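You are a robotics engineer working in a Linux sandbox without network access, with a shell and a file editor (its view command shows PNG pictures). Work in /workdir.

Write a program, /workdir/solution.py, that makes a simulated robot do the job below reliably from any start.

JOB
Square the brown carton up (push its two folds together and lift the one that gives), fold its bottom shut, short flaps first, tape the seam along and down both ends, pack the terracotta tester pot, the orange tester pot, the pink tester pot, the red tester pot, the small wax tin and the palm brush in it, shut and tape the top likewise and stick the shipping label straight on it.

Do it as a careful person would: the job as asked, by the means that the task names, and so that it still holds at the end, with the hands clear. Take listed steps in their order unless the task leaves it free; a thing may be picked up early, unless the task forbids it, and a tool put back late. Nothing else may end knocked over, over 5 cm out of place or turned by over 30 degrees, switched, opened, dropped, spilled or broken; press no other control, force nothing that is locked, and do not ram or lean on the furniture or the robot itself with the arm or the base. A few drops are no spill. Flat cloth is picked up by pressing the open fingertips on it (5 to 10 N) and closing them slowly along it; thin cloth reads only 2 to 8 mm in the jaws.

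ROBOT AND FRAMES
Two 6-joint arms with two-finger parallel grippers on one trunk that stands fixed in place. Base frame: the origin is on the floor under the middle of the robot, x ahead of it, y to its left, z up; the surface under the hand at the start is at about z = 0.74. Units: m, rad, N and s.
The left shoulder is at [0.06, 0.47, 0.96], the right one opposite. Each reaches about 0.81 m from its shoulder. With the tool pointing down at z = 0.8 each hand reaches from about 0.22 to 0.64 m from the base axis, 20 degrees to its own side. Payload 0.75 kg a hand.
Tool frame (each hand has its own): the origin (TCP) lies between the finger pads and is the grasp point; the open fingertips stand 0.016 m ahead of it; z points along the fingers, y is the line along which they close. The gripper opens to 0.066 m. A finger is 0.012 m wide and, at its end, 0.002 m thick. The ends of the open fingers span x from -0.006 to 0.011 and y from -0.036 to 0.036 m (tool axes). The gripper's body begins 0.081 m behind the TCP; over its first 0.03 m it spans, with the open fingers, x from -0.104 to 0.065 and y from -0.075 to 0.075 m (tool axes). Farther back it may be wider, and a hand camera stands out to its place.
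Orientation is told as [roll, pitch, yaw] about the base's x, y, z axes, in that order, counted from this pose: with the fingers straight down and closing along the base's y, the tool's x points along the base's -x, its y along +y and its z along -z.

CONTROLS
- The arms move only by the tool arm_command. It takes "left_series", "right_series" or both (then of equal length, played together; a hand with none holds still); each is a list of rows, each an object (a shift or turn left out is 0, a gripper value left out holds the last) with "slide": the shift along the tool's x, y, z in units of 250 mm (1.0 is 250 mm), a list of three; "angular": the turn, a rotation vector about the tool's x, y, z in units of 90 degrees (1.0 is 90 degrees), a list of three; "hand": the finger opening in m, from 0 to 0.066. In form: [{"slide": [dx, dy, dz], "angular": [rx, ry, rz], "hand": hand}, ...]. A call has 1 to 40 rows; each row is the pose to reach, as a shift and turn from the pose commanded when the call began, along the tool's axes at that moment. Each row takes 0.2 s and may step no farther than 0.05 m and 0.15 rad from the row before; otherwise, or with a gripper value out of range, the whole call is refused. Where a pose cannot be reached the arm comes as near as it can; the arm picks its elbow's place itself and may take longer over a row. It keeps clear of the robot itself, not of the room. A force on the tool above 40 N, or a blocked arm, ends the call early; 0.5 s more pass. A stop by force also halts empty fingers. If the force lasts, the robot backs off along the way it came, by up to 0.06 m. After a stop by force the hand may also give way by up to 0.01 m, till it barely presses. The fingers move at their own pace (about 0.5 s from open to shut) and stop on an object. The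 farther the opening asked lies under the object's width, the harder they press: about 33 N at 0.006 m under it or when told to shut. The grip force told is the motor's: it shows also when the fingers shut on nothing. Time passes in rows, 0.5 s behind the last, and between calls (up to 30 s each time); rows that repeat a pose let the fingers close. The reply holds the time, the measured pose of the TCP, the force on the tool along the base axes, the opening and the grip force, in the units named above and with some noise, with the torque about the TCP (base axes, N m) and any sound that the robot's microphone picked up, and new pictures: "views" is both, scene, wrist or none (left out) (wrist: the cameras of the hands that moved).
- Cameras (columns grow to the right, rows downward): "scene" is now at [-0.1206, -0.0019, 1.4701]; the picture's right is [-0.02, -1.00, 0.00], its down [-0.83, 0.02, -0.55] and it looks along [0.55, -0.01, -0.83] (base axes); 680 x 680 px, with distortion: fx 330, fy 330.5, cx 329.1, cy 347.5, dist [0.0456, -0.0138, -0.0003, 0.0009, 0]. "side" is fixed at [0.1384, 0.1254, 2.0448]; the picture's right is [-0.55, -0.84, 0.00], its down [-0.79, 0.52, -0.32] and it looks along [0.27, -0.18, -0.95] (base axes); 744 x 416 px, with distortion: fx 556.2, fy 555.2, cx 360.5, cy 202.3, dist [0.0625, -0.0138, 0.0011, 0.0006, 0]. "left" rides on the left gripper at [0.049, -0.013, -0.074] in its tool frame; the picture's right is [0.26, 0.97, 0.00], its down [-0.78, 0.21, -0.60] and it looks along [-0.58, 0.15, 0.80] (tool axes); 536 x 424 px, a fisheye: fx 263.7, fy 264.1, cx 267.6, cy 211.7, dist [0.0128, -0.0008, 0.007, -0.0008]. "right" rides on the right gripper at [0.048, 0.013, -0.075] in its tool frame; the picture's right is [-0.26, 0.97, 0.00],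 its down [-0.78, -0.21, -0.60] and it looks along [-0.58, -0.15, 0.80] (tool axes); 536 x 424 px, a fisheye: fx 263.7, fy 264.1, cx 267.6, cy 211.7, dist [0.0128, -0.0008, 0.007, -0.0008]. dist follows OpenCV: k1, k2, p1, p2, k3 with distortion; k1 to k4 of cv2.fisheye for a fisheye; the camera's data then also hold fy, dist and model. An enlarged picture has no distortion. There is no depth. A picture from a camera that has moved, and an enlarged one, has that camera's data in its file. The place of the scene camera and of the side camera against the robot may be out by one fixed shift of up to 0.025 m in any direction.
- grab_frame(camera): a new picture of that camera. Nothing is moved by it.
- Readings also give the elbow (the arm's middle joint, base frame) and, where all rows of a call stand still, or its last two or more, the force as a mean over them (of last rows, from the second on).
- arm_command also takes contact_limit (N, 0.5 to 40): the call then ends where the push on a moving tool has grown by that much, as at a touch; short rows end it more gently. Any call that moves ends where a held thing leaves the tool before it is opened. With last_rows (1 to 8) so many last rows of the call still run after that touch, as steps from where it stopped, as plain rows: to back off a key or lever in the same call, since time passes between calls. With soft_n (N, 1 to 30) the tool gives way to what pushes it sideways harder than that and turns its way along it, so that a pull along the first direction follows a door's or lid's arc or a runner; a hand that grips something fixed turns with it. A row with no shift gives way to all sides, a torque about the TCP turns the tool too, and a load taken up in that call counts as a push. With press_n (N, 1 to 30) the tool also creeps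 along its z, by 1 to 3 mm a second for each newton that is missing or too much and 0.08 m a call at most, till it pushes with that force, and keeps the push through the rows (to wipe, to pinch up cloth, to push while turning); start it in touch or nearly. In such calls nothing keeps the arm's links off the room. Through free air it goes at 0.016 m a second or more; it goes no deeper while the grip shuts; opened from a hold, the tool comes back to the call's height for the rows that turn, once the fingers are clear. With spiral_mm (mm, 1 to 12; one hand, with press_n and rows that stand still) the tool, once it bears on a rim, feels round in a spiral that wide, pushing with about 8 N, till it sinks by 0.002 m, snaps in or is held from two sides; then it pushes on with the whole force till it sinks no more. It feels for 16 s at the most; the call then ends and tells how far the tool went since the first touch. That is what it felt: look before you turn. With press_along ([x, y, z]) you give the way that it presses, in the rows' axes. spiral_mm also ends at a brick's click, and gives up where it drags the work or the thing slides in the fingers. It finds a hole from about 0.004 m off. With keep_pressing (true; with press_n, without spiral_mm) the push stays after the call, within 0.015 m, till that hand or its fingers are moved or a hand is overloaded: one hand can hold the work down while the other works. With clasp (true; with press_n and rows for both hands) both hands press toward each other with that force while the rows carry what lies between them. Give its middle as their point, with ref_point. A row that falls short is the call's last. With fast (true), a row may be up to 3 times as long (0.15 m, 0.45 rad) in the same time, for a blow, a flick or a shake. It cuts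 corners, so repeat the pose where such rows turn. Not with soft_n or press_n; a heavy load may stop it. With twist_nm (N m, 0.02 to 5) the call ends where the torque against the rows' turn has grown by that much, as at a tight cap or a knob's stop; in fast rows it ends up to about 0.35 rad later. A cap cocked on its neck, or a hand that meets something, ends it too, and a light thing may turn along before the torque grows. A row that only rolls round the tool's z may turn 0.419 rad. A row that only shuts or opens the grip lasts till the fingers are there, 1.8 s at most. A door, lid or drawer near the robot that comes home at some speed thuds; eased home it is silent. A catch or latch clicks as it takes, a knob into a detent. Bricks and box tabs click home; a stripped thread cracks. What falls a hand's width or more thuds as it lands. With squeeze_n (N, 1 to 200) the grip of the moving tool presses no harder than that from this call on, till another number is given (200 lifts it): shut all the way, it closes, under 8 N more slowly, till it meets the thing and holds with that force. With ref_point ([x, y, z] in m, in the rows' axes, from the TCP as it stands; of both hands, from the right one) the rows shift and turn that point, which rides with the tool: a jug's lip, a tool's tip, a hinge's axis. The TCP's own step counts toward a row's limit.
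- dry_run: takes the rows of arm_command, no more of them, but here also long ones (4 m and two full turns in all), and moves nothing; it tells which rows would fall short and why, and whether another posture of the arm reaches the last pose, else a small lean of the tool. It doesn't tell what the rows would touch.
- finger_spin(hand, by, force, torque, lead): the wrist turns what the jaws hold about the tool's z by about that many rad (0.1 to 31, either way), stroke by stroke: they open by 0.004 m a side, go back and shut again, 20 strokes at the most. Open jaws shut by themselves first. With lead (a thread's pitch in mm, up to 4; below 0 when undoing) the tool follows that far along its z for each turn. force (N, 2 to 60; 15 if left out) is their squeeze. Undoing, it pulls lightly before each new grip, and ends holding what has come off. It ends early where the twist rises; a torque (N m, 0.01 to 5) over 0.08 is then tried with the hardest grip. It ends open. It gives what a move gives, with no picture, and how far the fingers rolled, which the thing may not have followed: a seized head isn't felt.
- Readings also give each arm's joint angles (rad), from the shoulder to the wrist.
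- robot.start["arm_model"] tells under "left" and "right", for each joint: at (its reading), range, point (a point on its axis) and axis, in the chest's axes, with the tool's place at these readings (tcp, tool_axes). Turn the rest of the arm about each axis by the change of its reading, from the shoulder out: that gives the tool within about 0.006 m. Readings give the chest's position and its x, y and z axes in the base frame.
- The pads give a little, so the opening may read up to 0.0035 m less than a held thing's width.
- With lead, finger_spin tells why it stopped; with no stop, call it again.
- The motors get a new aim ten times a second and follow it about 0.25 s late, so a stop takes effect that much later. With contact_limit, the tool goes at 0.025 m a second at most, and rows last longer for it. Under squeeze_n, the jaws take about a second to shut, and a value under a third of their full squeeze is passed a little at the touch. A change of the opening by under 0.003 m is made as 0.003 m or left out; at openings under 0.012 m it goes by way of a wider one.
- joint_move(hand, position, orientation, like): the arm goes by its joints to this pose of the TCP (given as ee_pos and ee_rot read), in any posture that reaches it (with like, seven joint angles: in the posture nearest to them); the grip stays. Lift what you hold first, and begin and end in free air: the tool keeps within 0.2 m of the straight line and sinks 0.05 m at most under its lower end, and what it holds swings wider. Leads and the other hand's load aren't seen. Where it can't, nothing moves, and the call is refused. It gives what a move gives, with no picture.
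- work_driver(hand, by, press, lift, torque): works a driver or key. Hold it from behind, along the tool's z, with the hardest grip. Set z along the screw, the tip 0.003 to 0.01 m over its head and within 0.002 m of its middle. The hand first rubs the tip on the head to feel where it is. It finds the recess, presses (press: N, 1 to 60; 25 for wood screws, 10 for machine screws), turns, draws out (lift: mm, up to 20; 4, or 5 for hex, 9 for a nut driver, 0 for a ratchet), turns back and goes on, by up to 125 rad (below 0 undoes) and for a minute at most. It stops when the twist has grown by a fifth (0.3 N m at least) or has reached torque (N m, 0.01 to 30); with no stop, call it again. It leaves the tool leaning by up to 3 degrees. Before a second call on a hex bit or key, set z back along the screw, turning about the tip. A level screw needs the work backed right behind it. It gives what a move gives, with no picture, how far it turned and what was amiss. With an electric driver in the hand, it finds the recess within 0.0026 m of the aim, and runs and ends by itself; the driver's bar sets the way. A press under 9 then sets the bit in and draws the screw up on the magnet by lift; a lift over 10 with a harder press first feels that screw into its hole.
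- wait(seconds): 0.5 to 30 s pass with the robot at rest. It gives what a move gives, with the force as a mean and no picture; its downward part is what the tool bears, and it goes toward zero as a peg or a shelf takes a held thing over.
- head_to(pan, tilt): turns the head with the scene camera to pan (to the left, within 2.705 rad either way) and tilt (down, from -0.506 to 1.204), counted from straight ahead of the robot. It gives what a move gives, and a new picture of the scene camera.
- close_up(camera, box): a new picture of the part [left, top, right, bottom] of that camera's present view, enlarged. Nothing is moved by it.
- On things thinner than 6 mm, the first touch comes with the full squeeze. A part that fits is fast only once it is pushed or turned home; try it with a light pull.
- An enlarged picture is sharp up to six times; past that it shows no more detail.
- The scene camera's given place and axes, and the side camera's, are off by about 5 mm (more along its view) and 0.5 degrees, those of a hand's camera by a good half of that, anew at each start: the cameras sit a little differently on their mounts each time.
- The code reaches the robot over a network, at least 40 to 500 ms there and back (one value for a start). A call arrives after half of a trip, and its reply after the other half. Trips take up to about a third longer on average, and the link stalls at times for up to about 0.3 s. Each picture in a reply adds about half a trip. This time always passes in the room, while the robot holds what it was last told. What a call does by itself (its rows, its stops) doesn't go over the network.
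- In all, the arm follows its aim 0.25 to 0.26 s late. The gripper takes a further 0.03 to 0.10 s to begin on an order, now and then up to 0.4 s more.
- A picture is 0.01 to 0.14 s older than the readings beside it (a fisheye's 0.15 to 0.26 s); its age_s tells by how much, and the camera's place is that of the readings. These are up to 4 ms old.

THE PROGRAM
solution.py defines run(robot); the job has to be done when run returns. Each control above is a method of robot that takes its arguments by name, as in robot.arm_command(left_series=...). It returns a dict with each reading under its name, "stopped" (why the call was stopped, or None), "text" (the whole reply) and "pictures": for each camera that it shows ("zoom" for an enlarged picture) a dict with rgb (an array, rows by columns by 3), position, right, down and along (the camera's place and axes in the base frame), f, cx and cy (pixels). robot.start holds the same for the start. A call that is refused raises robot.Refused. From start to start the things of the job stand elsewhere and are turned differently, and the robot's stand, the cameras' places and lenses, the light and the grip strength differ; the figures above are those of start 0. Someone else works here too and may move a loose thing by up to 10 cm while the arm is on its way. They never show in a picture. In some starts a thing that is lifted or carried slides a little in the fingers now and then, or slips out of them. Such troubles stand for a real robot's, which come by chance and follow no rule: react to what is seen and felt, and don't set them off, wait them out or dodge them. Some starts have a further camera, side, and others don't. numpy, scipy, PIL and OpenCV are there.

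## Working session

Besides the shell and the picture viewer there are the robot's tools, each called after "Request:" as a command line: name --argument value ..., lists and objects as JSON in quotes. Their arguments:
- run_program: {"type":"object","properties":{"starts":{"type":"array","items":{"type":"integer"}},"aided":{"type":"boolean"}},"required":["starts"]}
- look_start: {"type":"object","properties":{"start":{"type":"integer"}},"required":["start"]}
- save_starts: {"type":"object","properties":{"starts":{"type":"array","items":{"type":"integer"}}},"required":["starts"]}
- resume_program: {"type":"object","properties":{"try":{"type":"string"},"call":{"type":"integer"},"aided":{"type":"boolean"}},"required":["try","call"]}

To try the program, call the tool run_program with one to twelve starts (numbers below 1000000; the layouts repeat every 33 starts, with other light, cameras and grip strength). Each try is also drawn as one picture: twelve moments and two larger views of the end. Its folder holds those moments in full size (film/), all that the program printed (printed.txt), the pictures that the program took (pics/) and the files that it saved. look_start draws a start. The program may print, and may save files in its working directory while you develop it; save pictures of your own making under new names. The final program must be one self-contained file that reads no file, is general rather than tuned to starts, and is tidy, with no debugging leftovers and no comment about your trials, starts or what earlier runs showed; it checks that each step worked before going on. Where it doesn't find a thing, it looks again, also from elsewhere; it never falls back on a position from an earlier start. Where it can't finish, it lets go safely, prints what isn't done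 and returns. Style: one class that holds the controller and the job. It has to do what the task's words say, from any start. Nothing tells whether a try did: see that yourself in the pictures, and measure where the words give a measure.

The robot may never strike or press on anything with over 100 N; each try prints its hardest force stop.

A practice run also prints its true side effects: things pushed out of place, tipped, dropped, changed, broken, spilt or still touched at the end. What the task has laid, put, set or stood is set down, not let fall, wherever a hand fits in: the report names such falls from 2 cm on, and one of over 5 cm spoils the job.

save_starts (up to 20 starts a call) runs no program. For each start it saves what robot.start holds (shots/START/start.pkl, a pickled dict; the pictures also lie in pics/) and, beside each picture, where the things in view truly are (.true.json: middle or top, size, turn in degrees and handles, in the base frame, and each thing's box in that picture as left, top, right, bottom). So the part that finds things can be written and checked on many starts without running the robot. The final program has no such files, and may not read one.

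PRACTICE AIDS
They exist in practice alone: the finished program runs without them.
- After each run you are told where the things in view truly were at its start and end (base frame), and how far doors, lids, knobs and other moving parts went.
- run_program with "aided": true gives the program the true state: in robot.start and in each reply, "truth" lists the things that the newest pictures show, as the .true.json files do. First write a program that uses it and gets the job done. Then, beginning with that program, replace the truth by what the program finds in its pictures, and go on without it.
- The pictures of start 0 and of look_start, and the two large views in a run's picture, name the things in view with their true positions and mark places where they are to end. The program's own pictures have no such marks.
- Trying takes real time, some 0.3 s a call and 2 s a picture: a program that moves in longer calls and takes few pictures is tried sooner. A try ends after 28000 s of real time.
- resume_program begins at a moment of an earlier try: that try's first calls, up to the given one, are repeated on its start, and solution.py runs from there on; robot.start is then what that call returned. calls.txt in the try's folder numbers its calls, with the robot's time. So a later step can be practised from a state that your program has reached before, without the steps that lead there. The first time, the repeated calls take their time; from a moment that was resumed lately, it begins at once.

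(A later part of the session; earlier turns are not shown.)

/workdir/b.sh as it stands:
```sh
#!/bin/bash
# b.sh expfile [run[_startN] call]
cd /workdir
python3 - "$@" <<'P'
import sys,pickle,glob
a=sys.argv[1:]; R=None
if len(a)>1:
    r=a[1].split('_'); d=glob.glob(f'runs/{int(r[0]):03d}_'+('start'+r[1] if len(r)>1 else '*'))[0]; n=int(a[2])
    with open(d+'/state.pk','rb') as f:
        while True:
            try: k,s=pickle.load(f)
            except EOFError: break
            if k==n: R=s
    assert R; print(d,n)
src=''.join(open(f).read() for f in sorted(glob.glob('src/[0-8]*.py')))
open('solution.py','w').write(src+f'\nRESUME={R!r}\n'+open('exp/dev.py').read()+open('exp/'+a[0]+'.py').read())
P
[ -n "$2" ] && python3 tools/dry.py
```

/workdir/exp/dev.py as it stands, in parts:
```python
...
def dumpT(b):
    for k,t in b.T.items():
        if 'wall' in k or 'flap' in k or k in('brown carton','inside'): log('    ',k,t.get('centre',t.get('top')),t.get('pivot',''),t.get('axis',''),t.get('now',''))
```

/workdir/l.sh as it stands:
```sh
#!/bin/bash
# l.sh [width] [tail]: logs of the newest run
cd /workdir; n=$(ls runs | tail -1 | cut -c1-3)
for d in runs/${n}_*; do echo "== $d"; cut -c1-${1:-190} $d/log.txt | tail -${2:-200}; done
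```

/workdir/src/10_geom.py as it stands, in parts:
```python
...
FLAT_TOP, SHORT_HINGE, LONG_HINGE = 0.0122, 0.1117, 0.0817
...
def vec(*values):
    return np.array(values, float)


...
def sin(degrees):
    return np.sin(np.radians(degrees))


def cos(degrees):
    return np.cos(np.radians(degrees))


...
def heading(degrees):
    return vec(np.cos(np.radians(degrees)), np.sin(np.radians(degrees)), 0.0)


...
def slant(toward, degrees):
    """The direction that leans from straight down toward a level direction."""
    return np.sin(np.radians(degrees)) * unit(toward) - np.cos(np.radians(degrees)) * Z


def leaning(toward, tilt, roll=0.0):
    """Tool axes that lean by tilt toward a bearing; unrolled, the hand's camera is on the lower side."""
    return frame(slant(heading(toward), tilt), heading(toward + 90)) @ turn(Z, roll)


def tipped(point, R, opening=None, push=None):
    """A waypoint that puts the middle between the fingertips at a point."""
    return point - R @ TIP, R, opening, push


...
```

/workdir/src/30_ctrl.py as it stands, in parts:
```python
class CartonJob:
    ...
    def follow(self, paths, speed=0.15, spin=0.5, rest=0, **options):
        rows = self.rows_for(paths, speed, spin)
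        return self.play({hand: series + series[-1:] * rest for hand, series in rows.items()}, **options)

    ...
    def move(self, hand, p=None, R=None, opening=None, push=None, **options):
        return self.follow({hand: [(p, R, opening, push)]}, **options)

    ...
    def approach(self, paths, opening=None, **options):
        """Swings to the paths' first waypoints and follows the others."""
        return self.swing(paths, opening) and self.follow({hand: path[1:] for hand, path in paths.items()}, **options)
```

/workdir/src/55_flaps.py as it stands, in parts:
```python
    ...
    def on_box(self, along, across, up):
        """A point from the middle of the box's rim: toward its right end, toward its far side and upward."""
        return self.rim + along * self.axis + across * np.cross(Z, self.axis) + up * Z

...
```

```bash
cd /workdir && cat src/20_see.py src/40_look.py; ls tools exp; ./l.sh 190 30
```

```text
# ---------------------------------------------------------------------- pictures
# A view is a picture's dict with two more entries: the camera's true place "p" and axes "R".

def project(view, points):
    c = (np.asarray(points, float) - view["p"]) @ view["R"]
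    k, model = view.get("dist"), view.get("model")
    if model == "fisheye":
        r = np.hypot(c[..., 0], c[..., 1]) + 1e-12
        t = np.arctan2(r, c[..., 2])
        x, y = (c[..., i] / r * t * (1 + k[0] * t ** 2 + k[1] * t ** 4 + k[2] * t ** 6 + k[3] * t ** 8) for i in (0, 1))
    else:
        x, y = (c[..., i] / np.maximum(c[..., 2], 1e-4) for i in (0, 1))
        if model:
            r2 = np.minimum(x * x + y * y, 2.5)
            g = 1 + k[0] * r2 + k[1] * r2 ** 2 + k[4] * r2 ** 3
            x, y = x * g + 2 * k[2] * x * y + k[3] * (r2 + 2 * x * x), y * g + k[2] * (r2 + 2 * y * y) + 2 * k[3] * x * y
    return np.stack([view["cx"] + view["f"] * x, view["cy"] + view.get("fy", view["f"]) * y], axis=-1)


def sample(image, uv):
    """The image's values at pixel places, not-a-number outside it."""
    uv = np.asarray(uv, np.float32)
    flat = uv.reshape(-1, 2)
    flat = np.pad(flat, ((0, -len(flat) % 256), (0, 0))).reshape(-1, 256, 2)
    values = cv2.remap(image, flat, None, cv2.INTER_LINEAR, borderValue=(np.nan,) * 4)
    return values.reshape(-1, *image.shape[2:])[:uv.size // 2].reshape(uv.shape[:-1] + image.shape[2:])


def level_grid(x0, x1, y0, y1, z, step):
    xs, ys = np.meshgrid(np.arange(x0, x1, step), np.arange(y0, y1, step), indexing="ij")
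    return np.stack([xs, ys, np.full_like(xs, z)], axis=-1)


def smooth(view):
    if "smooth" not in view:
        view["smooth"] = cv2.GaussianBlur(view["rgb"].astype(np.float32), (0, 0), 0.7)
    return view["smooth"]


def warmth(rgb):
    return (rgb[..., 0] - rgb[..., 2]) / (rgb.sum(axis=-1) + 20)


def edge_normals(view, points, along, outward):
    """Pixel places of points on edges, and the picture's directions across these edges."""
    uv = project(view, points)
    normals = (project(view, points + 0.001 * along) - uv)[:, ::-1] * [1, -1]
    normals /= np.linalg.norm(normals, axis=1, keepdims=True) + 1e-9
    side = np.einsum("ij,ij->i", project(view, points + 0.001 * outward) - uv, normals)
    return uv, normals * np.where(side < 0, -1, 1)[:, None]


def peaks(strength, steps):
    """For each row: where it is greatest, between the steps, and how great."""
    rows = np.arange(len(strength))
    best = np.clip(strength.argmax(axis=1), 2, strength.shape[1] - 3)
    near = np.clip(strength[rows[:, None], best[:, None] + np.arange(-2, 3)], 0, None) ** 2 + 1e-9
    return (near * steps[best[:, None] + np.arange(-2, 3)]).sum(axis=1) / near.sum(axis=1), strength[rows, best]


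def flat_outline():
    """Points round the flat carton: place from its middle, outward direction, lowest and highest level."""
    half, rim, rows = (LENGTH + WIDTH) / 2, HEIGHT / 2 + FLAP, []
    for side in (-1, 1):
        rows += [(d, side * rim, 0, side, np.nan, CARD if d < 0 else FLAT_TOP)
                 for d in np.arange(0.012 - half, half - 0.006, 0.006) if not -0.04 < d < -0.02]
        rows += [(side * (half - SLOT / 2 * (abs(w) > HEIGHT / 2)), w, side, 0,
                  *((FLAT_TOP - 2 * CARD, FLAT_TOP) if side > 0 else (0, 2 * CARD)))
                 for w in np.arange(-0.12, 0.121, 0.006) if abs(abs(w) - HEIGHT / 2) > 0.007]
    rows = np.array(rows)
    rows[(rows[:, 3] != 0) & (rows[:, 0] > -0.03), 5] = FLAT_TOP
    return rows


def flat_edges(view, place, reach):
    """Matches the flat carton's outline: points in its own axes, the pixels found for them, the edges' normals."""
    rows, axes = flat_outline(), about_z(place[2])
    middle = vec(place[0], place[1], TABLE)
    outward = np.c_[rows[:, 2:4], np.zeros(len(rows))] @ axes.T
    facing = np.einsum("ij,ij->i", view["p"] - middle - rows[:, :2] @ axes[:, :2].T, outward) > 0
    own = np.c_[rows[:, :2], np.where(facing, rows[:, 4], rows[:, 5])]
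    sharp = np.isfinite(own[:, 2])
    own[~sharp, 2] = rows[~sharp, 5] if reach > 12 else 0
    uv, normals = edge_normals(view, middle + own @ axes.T, np.cross(Z, outward), outward)
    steps = np.arange(-reach - 2, reach + 2.01, 0.5)
    colours = sample(smooth(view), uv[:, None] + steps[None, :, None] * normals[:, None])
    warm, light = warmth(colours), colours.sum(axis=-1)
    fall = np.nan_to_num(warm[:, :-4] - warm[:, 4:], nan=-1)
    fall[~(light[:, 4:] > 0.4 * light[:, :-4])] = -1
    across, strength = peaks(fall, steps[2:-2])
    good = (strength > 0.05) & (sharp | (reach > 12))
    return own[good], (uv + across[:, None] * normals)[good], normals[good]


def find_flat(view):
    """The flat carton's middle and the heading (rad) from its low fold to its raised one; None if not in view."""
    step = 0.003
    grid = level_grid(0.1, 0.9, -0.75, 0.45, TABLE + 0.01, step)
    top = np.nan_to_num(sample(smooth(view), project(view, grid)))
    tone = top / table_colour(view)
    brown = ((warmth(tone * 100) > 0.1) & (np.abs(tone[..., 1] / (tone.mean(axis=-1) + 1e-6) - 1) < 0.08)
             & (tone.mean(axis=-1) > 0.6)).astype(np.float32)
    reach = np.arange(-90, 91) * step
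    best = (0.0, None)
    for yaw in np.radians(np.arange(-180, 0, 3.0)):
        u, v = (np.abs(reach[:, None] * a[0] + reach[None] * a[1]) for a in about_z(yaw).T[:2])
        beyond = np.maximum(u - (LENGTH + WIDTH) / 2, v - HEIGHT / 2 - FLAP)
        shape = (np.where(beyond < 0, 1, np.where(beyond < 0.02, -1, 0)) / np.sum(beyond < 0)).astype(np.float32)
        score = cv2.filter2D(brown, -1, shape, borderType=cv2.BORDER_CONSTANT)
        if score.max() > best[0]:
            best = (score.max(), vec(*grid.reshape(-1, 3)[score.argmax(), :2], yaw))
    if best[0] < 0.6:
        return None
    place, axes = best[1], about_z(best[1][2])
    along = np.arange(-0.05, 0.0501, 0.001)
    across = np.r_[-0.12:-0.06:0.005, 0.06:0.12:0.005]
    strips = vec(*place[:2], TABLE + FLAT_TOP) + along[:, None, None] * axes[:, 0] + across[None, :, None] * axes[:, 1]
    light = np.nan_to_num(sample(smooth(view), project(view, strips))).sum(axis=-1).mean(axis=1)
    dip = cv2.blur(light[None], (25, 1))[0] - cv2.blur(light[None], (5, 1))[0]
    if dip[along > 0.02].max() > dip[along < -0.02].max():
        place[2] += np.pi
    return place


def table_colour(view):
    """The bare table's colour: the commonest one on the part of it before the robot."""
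    colours = sample(smooth(view), project(view, level_grid(0.25, 0.68, -0.72, 0.2, TABLE, 0.006))).reshape(-1, 3)
    colours = colours[np.isfinite(colours).all(axis=1)]
    light = colours.sum(axis=1)
    colours = colours[light > 0.5 * np.median(light)]
    warm = warmth(colours)
    return np.median(colours[warm < np.percentile(warm, 35)], axis=0)


def misplacement(hand, q, offsets):
    """The turn and shift that take what rides on a hand from where it is read to where it is."""
    (p, R), (true_p, true_R) = arm_chain(hand, q)[:2], arm_chain(hand, q + offsets)[:2]
    return true_R @ R.T, true_p - true_R @ R.T @ p


def set_place(view, offsets, mounts):
    """Gives a view its camera's true place, from the joints' offsets and the cameras' seats on their mounts."""
    camera = view["camera"]
    u, _, v = np.linalg.svd(np.array([view["right"], view["down"], view["along"]]).T)
    p, R = np.array(view["position"]) + u @ v @ mounts[camera][:3], u @ v
    if camera in HANDS:
        twist, shift = misplacement(camera, view["q"], offsets[camera])
        p, R = twist @ p + shift, twist @ R
    view["p"], view["R"] = p, R @ Rotation.from_rotvec(mounts[camera][3:]).as_matrix()
    return view


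def finger_edges(view, offsets, reach):
    """Matches the ends of the open fingers in their hand's picture: tool points, pixels found, normals."""
    own, along, outward = [], [], []
    for side in (-1, 1):
        corners = FINGER_END * [1, side, 1]
        for a, b, count in ((corners[0], corners[1], 8), (corners[2], corners[3], 4), (corners[3], corners[4], 8)):
            own += [a + t * (b - a) for t in np.linspace(0.15, 0.85, count)]
            along += [unit(b - a)] * count
            outward += [unit((a + b) / 2 - corners.mean(axis=0))] * count
    p, R = arm_chain(view["camera"], view["q"] + offsets[view["camera"]])[:2]
    uv, normals = edge_normals(view, p + np.array(own) @ R.T, np.array(along) @ R.T, np.array(outward) @ R.T)
    steps = np.arange(-reach - 2, reach + 2.01, 0.5)
    light = sample(smooth(view), uv[:, None] + steps[None, :, None] * normals[:, None]).sum(axis=-1)
    across, strength = peaks(np.nan_to_num(light[:, 4:] - light[:, :-4]) * (light[:, :-4] < 200), steps[2:-2])
    good = strength > 70
    return np.array(own)[good], (uv + across[:, None] * normals)[good], normals[good]


def calibrate(views, place):
    """Fits the flat carton's place, the joints' offsets and the cameras' seats to the carton and the fingers."""
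    seat, joints = [0.002, 0.002, 0.003] + [0.005] * 3, [0.04, 0.01, 0.012, 0.07, 0.05, 0.06]
    spread = np.array([0.03, 0.03, 0.05] + joints * 2 + seat * 2 + [0.02] * 3 + [0.009] * 3)
    on_hands = [view for view in views if view["camera"] in HANDS]

    def unpack(x):
        at, offsets = place + x[:3], dict(zip(HANDS, x[3:15].reshape(2, 6)))
        mounts = dict(zip(HANDS + ("scene",), x[15:].reshape(3, 6)))
        for view in views:
            set_place(view, offsets, mounts)
        return at, offsets, mounts

    def misses(x):
        at, offsets, _ = unpack(x)
        frames = [(vec(at[0], at[1], TABLE), about_z(at[2]))] * len(views)
        frames += [arm_chain(view["camera"], view["q"] + offsets[view["camera"]])[:2] for view in on_hands]
        return [np.einsum("ij,ij->i", project(view, p + own @ R.T) - found, normals)
                for view, (p, R), (own, found, normals) in zip(views + on_hands, frames, matches)]

    def cost(x):
        miss = np.concatenate(misses(x)) / tolerance
        return np.r_[np.sign(miss) * tolerance * np.sqrt(np.log1p(miss ** 2)), 3 * x / spread]

    x = np.zeros(len(spread))
    for reach in (50, 35, 18, 8, 4):
        at, offsets, _ = unpack(x)
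        matches = [flat_edges(view, at, reach) for view in views]
        matches += [finger_edges(view, offsets, min(reach, 14)) for view in on_hands]
        tolerance = reach / (2 if reach > 20 else 4)
        x = least_squares(cost, x, x_scale=spread, max_nfev=12).x
    return (*unpack(x), [int(np.sum(np.abs(miss) < 1.5)) for miss in misses(x)[:len(views)]])

    # ------------------------------------------------------------------ looking

    def view_of(self, camera, picture):
        view = dict(picture, camera=camera, q=self.joints(camera) if camera in HANDS else None)
        return set_place(view, self.offsets, self.mounts)

    def look(self, camera):
        return self.view_of(camera, self.call("grab_frame", camera=camera)["pictures"][camera])

    def look_close(self, point, size):
        """An enlarged scene picture, about size wide at the point."""
        lens = set_place(self.lens, self.offsets, self.mounts)
        middle, half = project(lens, point), lens["f"] * size / 2 / ((point - lens["p"]) @ lens["R"][:, 2])
        box = np.clip(np.r_[middle - half, middle + half], 0, lens["rgb"].shape[0]).astype(int)
        return self.view_of("scene", self.call("close_up", camera="scene", box=box.tolist())["pictures"]["zoom"])

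    def turn_head(self, pan, tilt):
        self.lens = self.view_of("scene", self.call("head_to", pan=pan, tilt=tilt)["pictures"]["scene"])
        return self.lens

    def park(self, *hands):
        self.swing({hand: [PARKED[hand]] for hand in hands or HANDS}, OPEN)

    def survey_poses(self, hand, middle, count):
        """Poses, as unlike each other as can be, from which the hand's camera sees the flat carton."""
        found = []
        for toward, tilt, roll in itertools.product(range(0, 360, 20), (5, 20, 35, 50), range(0, 360, 20)):
            sight = slant(heading(toward), tilt)
            R = frame(sight, heading(roll)) @ turn(Y, 22)
            p = middle - 0.36 * sight - R @ HAND_CAMERA
            wrist = p - WRIST_TO_TCP * R[:, 2]
            q = (postures(hand, p, R) + [None])[0]
            if p[2] > 0.88 and 0.25 < p[0] < 0.56 and 0.18 < wrist[0] < 0.56 and joint_margin(q) > 0.25 and q[4] > 0.37:
                if abs(q[3]) < 1.3 and abs(q[5]) < 2.2 and abs(wrist[1] + SHOULDER[hand][1]) > 0.3:
                    found.append((q * [2, 2, 2, 1, 1.5, 0.7], (p, R)))
        spots = np.array([spot for spot, _ in found])
        chosen = [int(np.linalg.norm(spots - spots.mean(axis=0), axis=1).argmin())]
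        while len(chosen) < count:
            chosen.append(int(np.linalg.norm(spots[:, None] - spots[chosen], axis=2).min(axis=1).argmax()))
        return [found[k][1] for k in sorted(chosen, key=lambda k: spots[k][5])]

    def survey(self):
        """Finds the flat carton and calibrates the arms and the cameras on it."""
        self.park()
        for pan, tilt in ((HEAD_PAN, HEAD_TILT), (0.2, 1.0), (-0.6, 0.9)):
            place = find_flat(self.turn_head(pan, tilt))
            if place is not None:
                break
        else:
            raise RuntimeError("the flat carton is not to be seen")
        if pan != HEAD_PAN:
            self.turn_head(HEAD_PAN, HEAD_TILT)
        middle = vec(place[0], place[1], TABLE)
        views = [self.look_close(middle, 0.5)]
        for hand in HANDS:
            for goal in self.survey_poses(hand, middle, 6):
                self.swing({hand: [goal]})
                views.append(self.look(hand))
            self.park(hand)
        self.flat, offsets, self.mounts, counts = calibrate(views, place)
        for hand in HANDS:
            self.q[hand] = self.q[hand] + offsets[hand] - self.offsets[hand]
            self.aim[hand], self.offsets[hand] = arm_chain(hand, self.q[hand])[:2], offsets[hand]
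        return views, counts
exp:
base.py
dev.py
e1.py
e10.py
e11.py
e12.py
e13.py
e14.py
e15.py
e16.py
e17.py
e18.py
e19.py
e2.py
e20.py
e21.py
e22.py
e23.py
e24.py
e25.py
e26.py
e27.py
e28.py
e29.py
e3.py
e30.py
e4.py
e5.py
e6.py
e7.py
e8.py
e9.py

tools:
cal2.py
cam.py
dj.py
dry.py
gfit.py
j.py
kfit.py
kin.py
lay.py
lib.py
m.py
mont.py
pick.py
pnp.py
tipfit.py
truth.py
v.py
== runs/042_start22
#82 t=233 r tip=[ 0.401 -0.209  0.901] d=[-1 -1 -2] dR=[ 0 -1  0] F=[1 4 6] o=0.0 g=26
  @83 brown carton [0.304, -0.182, 0.871] y-71.0 t90 | Bb=0 Bw=92 Fb=0 Lb=96 Lw=88 Rb=109 Rw=88
#84 t=234 r tip=[ 0.408 -0.222  0.889] d=[ 4 -8 -3] dR=[-1 -1  0] F=[-1  3  6] o=0.0 g=26
  @85 brown carton [0.308, -0.191, 0.871] y-70.0 t90 | Bb=0 Bw=92 Fb=0 Lb=97 Lw=88 Rb=123 Rw=88
#86 t=236 r tip=[ 0.412 -0.232  0.881] d=[  6 -11  -4] dR=[-1 -1  0] F=[0 3 5] o=0.0 g=25
  @87 brown carton [0.31, -0.194, 0.871] y-69.0 t90 | Bb=0 Bw=92 Fb=0 Lb=97 Lw=88 Rb=134 Rw=88
#88 t=237 r tip=[ 0.417 -0.235  0.879] d=[ 8 -7  1] dR=[-1 -2  1] F=[1 8 9] o=0.0 g=26
  @89 brown carton [0.311, -0.194, 0.871] y-69.0 t90 | Bw=92 Fb=0 Lb=97 Lw=88 Rb=139 Rt=-0 Rw=88
  @91 brown carton [0.31, -0.195, 0.871] y-69.0 t90 | Bw=92 Fb=0 Lb=97 Lw=88 Rb=140 Rt=-0 Rw=88
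#92 t=270 r tip=[ 0.399 -0.206  0.981] d=[-2 -2 -1] dR=[1 0 0] F=[ 0 -2 -4] o=0.0 g=26
  @93 brown carton [0.31, -0.195, 0.871] y-69.0 t90 | Bb=1 Bw=92 Fb=0 Lb=97 Lw=88 Rb=92 Rw=88
  @95 brown carton [0.31, -0.195, 0.871] y-69.0 t90 | Bb=1 Bw=92 Fb=0 Lb=98 Lt=0 Lw=88 Rb=90
```

```bash
cd /workdir && python3 tools/m.py last -k zoom -c 4 -s 400; cat tools/m.py tools/dry.py tools/pick.py
```

```text
runs/042_start22 8
#!/usr/bin/env python3
"""m.py RUN [ids...] [-c cols] [-s size] : montage of pictures -> tmp/m.png"""
import sys,glob,cv2,numpy as np,os
a=sys.argv[1:]; cols=3; size=520; out='tmp/m.png'; kind=''
for f in('-c','-s','-o','-k'):
    if f in a:
        i=a.index(f); v=a[i+1]; del a[i:i+2]
        if f=='-c': cols=int(v)
        elif f=='-s': size=int(v)
        elif f=='-k': kind=v
        else: out=v
d=sorted(glob.glob('runs/*'))[-1] if a[0]=='last' else glob.glob(f'runs/{int(a[0]):03d}_*')[0]
fs=sorted(glob.glob(d+'/pics/*.png'),key=lambda f:int(os.path.basename(f).split('_')[0]))
num=lambda f:int(os.path.basename(f).split('_')[0])
if len(a)>1:
    sel=[]
    for x in a[1:]:
        lo,hi=(x.split('-')+[x])[:2] if '-' in x else (x,x)
        sel+=[f for f in fs if int(lo)<=num(f)<=int(hi)]
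    fs=sel
else: fs=[f for f in fs if num(f)>0]
if kind: fs=[f for f in fs if any(k in os.path.basename(f) for k in kind.split(','))]
ims=[]
for f in fs:
    im=cv2.imread(f); h,w=im.shape[:2]; k=size/max(h,w); im=cv2.resize(im,(int(w*k),int(h*k)),interpolation=cv2.INTER_AREA)
    im=(255*(im/255.)**0.8).astype(np.uint8)
    c=np.zeros((size,size,3),np.uint8); c[:im.shape[0],:im.shape[1]]=im
    cv2.putText(c,os.path.basename(f)[:-4],(4,18),0,0.6,(0,255,255),2); ims.append(c)
while len(ims)%cols: ims.append(ims[0]*0)
cv2.imwrite(out,np.vstack([np.hstack(ims[i:i+cols]) for i in range(0,len(ims),cols)])); print(d,len(fs))
"""kinematic dry run of solution.py (resume state inside) to catch reach errors and bugs"""
import os,sys,pickle,numpy as np
os.makedirs('/workdir/tmp/dry',exist_ok=True); os.chdir('/workdir/tmp/dry')
for f in os.listdir('.'): os.remove(f)
G={}; exec(compile(open('/workdir/solution.py').read(),'solution.py','exec'),G)
Rot=G['Rotation']; st=pickle.loads(G['RESUME'])
class Mock:
    class Refused(Exception): pass
    def __init__(s):
        s.P=dict(st['sent']); s.q=st.get('q') or {h:G['postures'](h,*s.P[h])[0] for h in s.P}; s.q=dict(s.q); s.o={'left':.066,'right':.066}; s.t=0; s.start=s.reply()
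    def reply(s):
        r=dict(stopped=None,text='',time_s=s.t,pictures={})
        for h,(p,R) in s.P.items():
            q=s.q[h]
            if q is None: q=np.zeros(6); print('DRY: no ik',h,p)
            q=q+G['joint_lag'](h,q,np.zeros(6),np.zeros(3),np.zeros(3)); p,R=G['arm_chain'](h,q)[:2]
            r.update({h+'_ee_pos':list(p),h+'_ee_rot':list(Rot.from_matrix(R@G['TOOL_DOWN']).as_euler('xyz')),h+'_joint angles':list(np.insert(q*G['JOINT_SIGN'][h],2,0)),
                h+'_force':[0,0,0],h+'_moment':[0,0,0],h+'_opening':s.o[h],h+'_grasp_force':0})
        return r
    def arm_command(s,**a):
        for h in s.P:
            rows=a.get(h+'_series')
            if not rows: continue
            assert len(rows)<=40
            p0,R0=s.P[h]; last=(p0,R0)
            for r in rows:
                p=p0+R0@np.array(r['slide'])*.25; R=R0@Rot.from_rotvec(np.array(r['angular'])*np.pi/2).as_matrix()
                if np.linalg.norm(p-last[0])>0.05 or np.linalg.norm(G['rotvec'](last[1].T@R))>0.15: print('DRY: step too long',h,p)
                last=(p,R); q=G['arm_joints'](h,p,R,s.q[h]); s.q[h]=s.q[h] if q is None else q; s.o[h]=r.get('hand',s.o[h])
            s.P[h]=last; n=len(rows)
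        s.t+=n*.2+.7; return s.reply()
    def joint_move(s,**a): return s.reply()
    def wait(s,seconds): s.t+=seconds; return s.reply()
    def pic(s,name):
        r=s.reply(); r['pictures']={name:dict(st['lens'],rgb=np.zeros((680,680,3),np.uint8))}; return r
    def close_up(s,**a): return s.pic('zoom')
    def grab_frame(s,camera): return s.pic(camera)
    def head_to(s,**a): return s.pic('scene')
G['DRY']=True
m=Mock(); G['run'](m)
L=open('log.txt').read() if os.path.exists('log.txt') else ''
print('DRY t=%.0f'%m.t, L[L.index('Traceback'):][-500:] if 'Traceback' in L else ('ok' if 'Error' not in L else L[-400:]))
"pick(hand, points, toward range, tilt range, rolls): margins of fixed orientations along fingertip paths"
exec(open('/workdir/src/10_geom.py').read())
np.set_printoptions(precision=2,suppress=True,linewidth=170)
def table(hand,pts,towards,tilts,roll=0):
    print(hand,'roll',roll,'toward',list(towards))
    for t in tilts:
        row=[]
        for w in towards:
            path=[tipped(P,leaning(w,t,roll)) for P in pts]
            row.append(max([path_margin(hand,q,path) for q in postures(hand,*path[0][:2])],default=-1))
        print(' tilt',t,np.array(row))
```

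View /workdir/tmp/m.png

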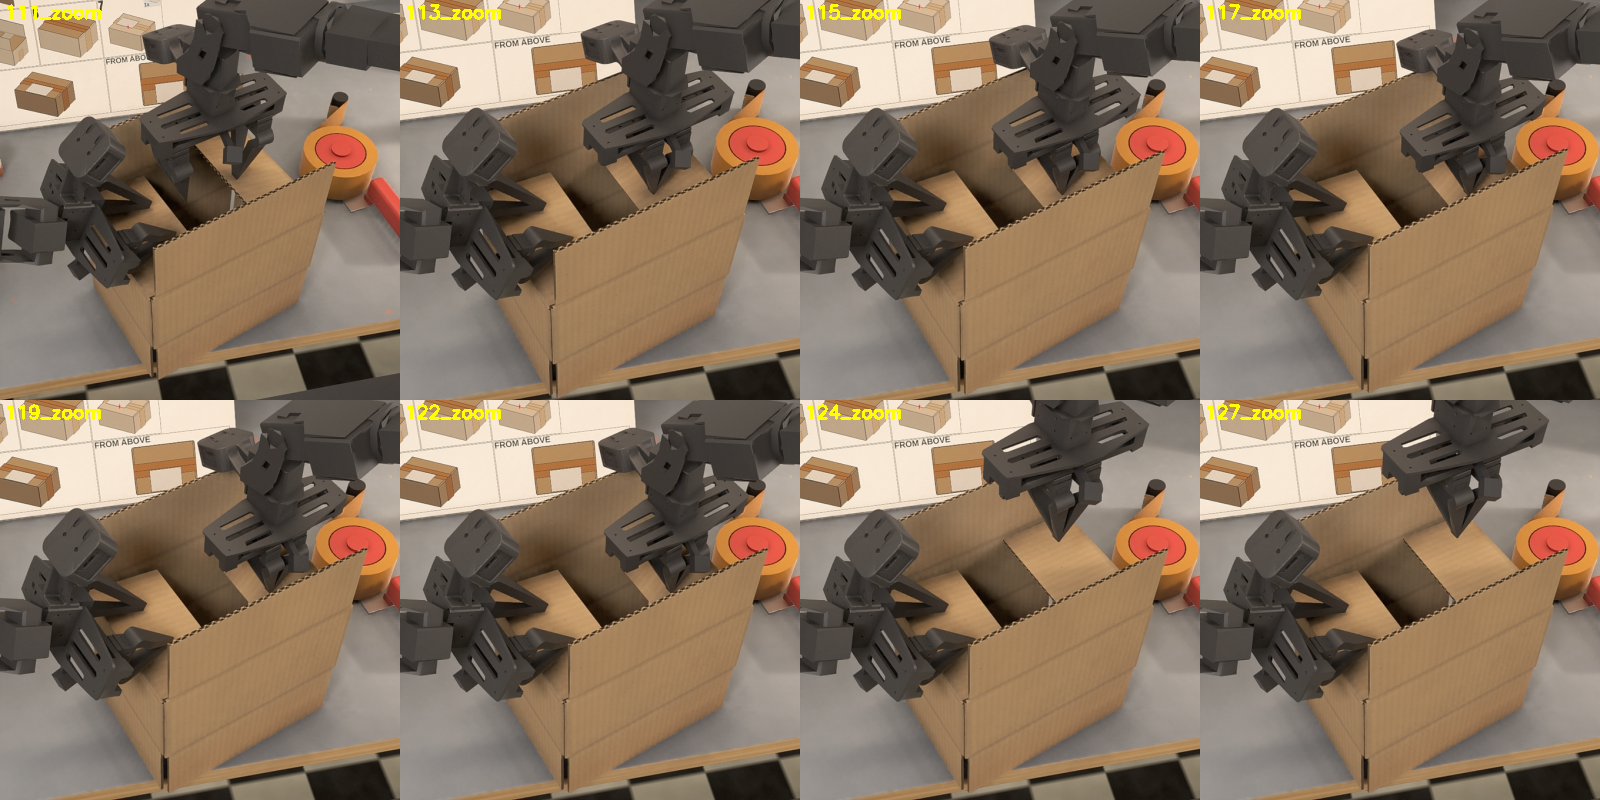

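```bash
cd /workdir && cat > exp/e31.py <<'E'
def script(b):
    b.watch=(vec(.38,-.15,.92),.4); self=b
    b.rim=vec(.386,-.166,.922); yaw=-69; b.axis=heading(yaw); across=np.cross(Z,b.axis)
    def spot(side, angle, radius, at):
        return self.on_box(at, side * (LONG_HINGE - radius * sin(angle) + 0.004 * cos(angle)), radius * cos(angle) + 0.003 * sin(angle))
    def right(side, angle, up=0.0, at=0.0):
        point = spot(side, angle, 0.07 - max(angle,0) / 7000, at) - side * 0.025 * across + up * Z
        return tipped(point, leaning(yaw, 0), 0.05, 4 * (angle > 0) * slant(-side * across, 90 - angle))
    def left(a,m,h,o=0.0,push=0,tilt=55): return tipped(self.on_box(a,m,h),leaning(yaw,tilt),o,-push*Z)
    b.follow({'left':[left(-.062,-.04,-.01,0,4.5)]},speed=.04)
    b.approach({'right':[right(1,-8,.05),right(1,-8)]})
    b.follow({'right':[right(1,a) for a in (0,15,30)]},speed=.05)
    b.follow({'right':[right(1,a) for a in (45,60)]},speed=.05)
    b.follow({'right':[right(1,a) for a in (75,90)]},speed=.05)
    b.move('right',push=-7*Z)
    b.follow({'left':[left(-.075,-.04,.02),left(-.075,.03,.02),left(-.075,.03,.004),left(-.075,.03,.004,0,7)]},speed=.08)
    b.follow({'right':[tipped(b.on_box(0,0,.12),leaning(yaw,0),push=0),right(-1,-8,.05),right(-1,-8)]})
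    b.follow({'right':[right(-1,a) for a in (0,15,30)]},speed=.05)
    b.follow({'right':[right(-1,a) for a in (45,60)]},speed=.05)
    b.follow({'right':[right(-1,a) for a in (75,90)]},speed=.05)
    b.move('right',push=-9*Z)
    b.follow({'left':[left(-.075,.03,.015),left(-.08,0,.015,.04),left(-.08,0,.004,.04),left(-.08,0,.004,.04,9)]},speed=.08)
    b.follow({'right':[tipped(b.on_box(0.02,0,.1),leaning(yaw,0),push=0)]})
    dumpT(b)
E
./b.sh e31 42 95
```

```text
runs/042_start22 95
DRY t=30 ok
```

Request:
resume_program --try "042_start22" --call 95 --aided true

```text
start 22: the program ran to its end; ended at 325 s after 30 calls; force stops 0; side effects: kit carton left bottom is still touched; picture: runs/043_start22/film.png
truly, at the start (base frame, m): brown carton middle [0.48, -0.005, 0.742], turned -90.0 degrees; terracotta tester pot middle [0.656, 0.117, 0.766], turned 44.0 degrees; brown carton inside top [0.435, -0.005, 0.823], turned -90.0 degrees; orange tester pot middle [0.316, 0.181, 0.766], turned 121.0 degrees; pink tester pot middle [0.449, 0.139, 0.766], turned -119.0 degrees; red tester pot middle [0.467, 0.268, 0.766], turned -69.0 degrees; small wax tin middle [0.548, 0.328, 0.754], turned -126.0 degrees; palm brush middle [0.35, 0.31, 0.771], turned 65.0 degrees; shipping label middle [0.64, 0.225, 0.815], turned -90.0 degrees; brown carton left bottom flap middle [0.393, 0.025, 0.748], turned to 0.0 degrees (shut 90.0, open 0.0); brown carton front bottom flap middle [0.389, -0.005, 0.742], turned to 0.0 degrees (shut 90.0, open 0.0); brown carton left wall middle [0.48, 0.025, 0.748], turned to 2.0 degrees (shut 90.0, open 0.0); brown carton back bottom flap middle [0.389, -0.165, 0.751], turned to 0.0 degrees (shut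 90.0, open 0.0); brown carton back wall middle [0.48, -0.165, 0.751], turned to 178.0 degrees (shut 90.0, open 0.0); brown carton left top flap middle [0.567, 0.025, 0.748], turned to 0.0 degrees (shut 90.0, open 0.0); brown carton front top flap middle [0.571, -0.005, 0.742], turned to 0.0 degrees (shut 90.0, open 0.0)
truly, at the end (base frame, m): brown carton middle [0.275, -0.188, 0.871], turned -67.0 degrees; terracotta tester pot middle [0.656, 0.117, 0.766], turned 44.0 degrees; brown carton inside top [0.348, -0.154, 0.918], turned -67.0 degrees; orange tester pot middle [0.316, 0.181, 0.766], turned 121.0 degrees; pink tester pot middle [0.449, 0.139, 0.766], turned -119.0 degrees; red tester pot middle [0.467, 0.268, 0.766], turned -69.0 degrees; small wax tin middle [0.548, 0.328, 0.754], turned -126.0 degrees; palm brush middle [0.35, 0.31, 0.771], turned 65.0 degrees; shipping label middle [0.64, 0.225, 0.815], turned -90.0 degrees; brown carton left bottom flap middle [0.32, -0.09, 0.901], turned to 112.2 degrees (shut 90.0, open 0.0); brown carton left wall middle [0.308, -0.056, 0.868], turned to 87.4 degrees (shut 90.0, open 0.0); brown carton back bottom flap middle [0.425, -0.127, 0.968], turned to -0.8 degrees (shut 90.0, open 0.0); brown carton back wall middle [0.428, -0.13, 0.876], turned to 92.6 degrees (shut 90.0, open 0.0); brown carton right bottom flap middle [0.379, -0.223, 0.933], turned to 76.4 degrees (shut 90.0, open 0.0); brown carton front bottom flap middle [0.271, -0.185, 0.962], turned to 0.2 degrees (shut 90.0, open 0.0); brown carton left top flap middle [0.313, -0.06, 0.781], turned to 1.3 degrees (shut 90.0, open 0.0)
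truly, parts that move: brown carton left bottom flap turns from 90 (shut) to 0 (open) degrees: 0 at the start, 0 to 112.2 on the way, 112.2 at the end; brown carton front bottom flap turns from 90 (shut) to 0 (open) degrees: 0 at the start, 0 to 0.7 on the way, 0.2 at the end; brown carton left wall turns from 90 (shut) to 0 (open) degrees: 2 at the start, 2 to 92.3 on the way, 87.4 at the end; brown carton back bottom flap turns from 90 (shut) to 0 (open) degrees: 0 at the start, -2 to 4 on the way, -0.8 at the end; brown carton back wall turns from 90 (shut) to 0 (open) degrees: 178 at the start, 87.7 to 178 on the way, 92.6 at the end; brown carton left top flap turns from 90 (shut) to 0 (open) degrees: 0 at the start, 0 to 1.5 on the way, 1.3 at the end; brown carton front top flap turns from 90 (shut) to 0 (open) degrees: 0 at the start, 0 to 0 on the way, 0 at the end; brown carton right bottom flap turns from 90 (shut) to 0 (open) degrees: 75 at the start, 75 to 139.9 on the way, 76.4 at the end
```

```bash
cd /workdir && ./l.sh 170 45; python3 tools/m.py last -k zoom -c 5 -s 320
```

```text
== runs/043_start22
#96 t=293 l tip=[ 0.323 -0.121  0.903] d=[-4  2 -9] dR=[0 1 0] F=[-3  6  4] o=0.0 g=25
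  @97 brown carton [0.303, -0.185, 0.876] y-69.0 t89 | Bb=1 Bw=92 Fb=0 Lb=110 Lw=88 Rb=87 Rw=88
#98 t=298 r tip=[ 0.449 -0.143  1.04 ] d=[-3 -3 -1] dR=[1 0 0] F=[-12 -10  -7] o=0.0 g=26
  @99 brown carton [0.304, -0.185, 0.876] y-69.0 t89 | Bb=1 Bw=92 Fb=0 Lb=110 Lt=0 Lw=88 Rb=87
#100 t=300 r tip=[ 0.452 -0.141  0.99 ] d=[ 0  0 -1] dR=[ 1  0 -1] F=[12 10  4] o=49.8 g=0
  @101 brown carton [0.304, -0.185, 0.876] y-69.0 t89 | Bb=1 Bw=92 Fb=0 Lb=110 Lt=0 Lw=88 Rb=87
#102 t=302 r tip=[ 0.406 -0.155  0.979] d=[-6  1 -1] dR=[ 2  1 -1] F=[11  8  2] o=50.1 g=1
  @103 brown carton [0.278, -0.191, 0.871] y-74.0 t88 | Bb=4 Bw=88 Fb=0 Lb=108 Lt=0 Lw=92 Rb=85
#104 t=303 r tip=[ 0.386 -0.162  0.952] d=[-5  2 -3] dR=[1 1 0] F=[8 8 2] o=49.9 g=1
  @105 brown carton [0.253, -0.19, 0.866] y-76.0 t88 | Bb=2 Bw=88 Fb=1 Lb=106 Lt=2 Lw=92 Rb=85
#106 t=305 r tip=[ 0.385 -0.165  0.922] d=[ 0  1 -3] dR=[1 0 0] F=[2 1 4] o=49.8 g=0
  @107 brown carton [0.249, -0.189, 0.866] y-77.0 t88 | Bb=2 Bw=88 Fb=1 Lb=106 Lw=92 Rb=85 Rw=92
#108 t=306 r tip=[ 0.385 -0.166  0.918] d=[-1  0 -7] dR=[1 0 0] F=[2 0 2] o=49.9 g=0
  @109 brown carton [0.248, -0.189, 0.866] y-78.0 t88 | Bb=2 Bw=88 Fb=1 Lb=106 Lw=92 Rb=85 Rw=92
#110 t=310 l tip=[ 0.38  -0.082  0.912] d=[ -7   4 -14] dR=[ 1  0 -1] F=[0 0 5] o=0.0 g=25
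  @111 brown carton [0.244, -0.17, 0.866] y-84.0 t88 | Bb=-2 Bw=88 Fb=1 Lb=105 Lw=92 Rb=85 Rw=92
#112 t=312 r tip=[ 0.321 -0.19   0.992] d=[0 1 1] dR=[1 0 0] F=[1 0 4] o=49.8 g=0
  @113 brown carton [0.242, -0.169, 0.866] y-85.0 t88 | Bb=-2 Bw=88 Fb=1 Lb=106 Lw=92 Rb=84 Rw=92
#114 t=314 r tip=[ 0.37  -0.181  0.979] d=[ 9 -5 -2] dR=[ 1 -2 -1] F=[-7 -6 -1] o=49.6 g=0
  @115 brown carton [0.247, -0.168, 0.866] y-82.0 t88 | Bb=-2 Bw=91 Fb=1 Lb=106 Lw=89 Rb=84 Rw=89
#116 t=316 r tip=[ 0.385 -0.171  0.951] d=[ 4 -3 -4] dR=[ 0 -1 -1] F=[-7 -6 -2] o=49.6 g=0
  @117 brown carton [0.271, -0.184, 0.871] y-73.0 t89 | Bb=-2 Bw=92 Fb=1 Lb=109 Lw=88 Rb=84 Rw=88
#118 t=318 r tip=[ 0.386 -0.167  0.921] d=[ 0 -1 -4] dR=[1 0 0] F=[0 1 4] o=49.6 g=0
  @119 brown carton [0.28, -0.191, 0.871] y-68.0 t88 | Bb=-2 Bw=92 Fb=1 Lb=108 Lw=88 Rb=84 Rw=88
#120 t=319 r tip=[ 0.388 -0.171  0.918] d=[ 2 -5 -7] dR=[ 0  0 -1] F=[-1 -4  5] o=49.8 g=0
  @121 brown carton [0.282, -0.192, 0.871] y-68.0 t89 | Bb=-0 Bw=92 Fb=1 Lb=109 Lw=88 Rb=84 Rw=88
#122 t=323 l tip=[ 0.351 -0.087  0.908] d=[ -6   4 -18] dR=[ 2  1 -1] F=[1 0 6] o=40.0 g=0
  @123 brown carton [0.281, -0.192, 0.871] y-67.0 t90 | Bb=-1 Bw=92 Fb=0 Lb=112 Lw=88 Rb=84 Rw=88
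#124 t=324 r tip=[ 0.394 -0.189  1.02 ] d=[ 1 -4 -2] dR=[1 0 0] F=[ 0  0 -4] o=49.8 g=0
  @125 brown carton [0.275, -0.188, 0.871] y-67.0 t88 | Bb=-1 Bw=93 Fb=0 Lb=112 Lt=1 Lw=87 Rb=76
     brown carton [0.275, -0.188, 0.871]   
     inside [0.348, -0.154, 0.918]   
     left bottom flap [0.32, -0.09, 0.901] [0.306, -0.055, 0.915] [0.94, 0.35, 0.03] 112.2
     left wall [0.308, -0.056, 0.868] [0.384, -0.03, 0.871] [-0.05, 0.03, 1.0] 87.4
     back bottom flap [0.425, -0.127, 0.968] [0.426, -0.128, 0.927] [0.39, -0.92, 0.05] -0.8
     back wall [0.428, -0.13, 0.876] [0.47, -0.232, 0.882] [-0.05, 0.03, 1.0] 92.6
     right bottom flap [0.379, -0.223, 0.933] [0.393, -0.26, 0.926] [-0.94, -0.35, -0.03] 76.4
     front bottom flap [0.271, -0.185, 0.962] [0.273, -0.186, 0.921] [-0.39, 0.92, -0.05] 0.2
     left top flap [0.313, -0.06, 0.781] [0.311, -0.057, 0.822] [-0.94, -0.35, -0.03] 1.3
runs/043_start22 16
```

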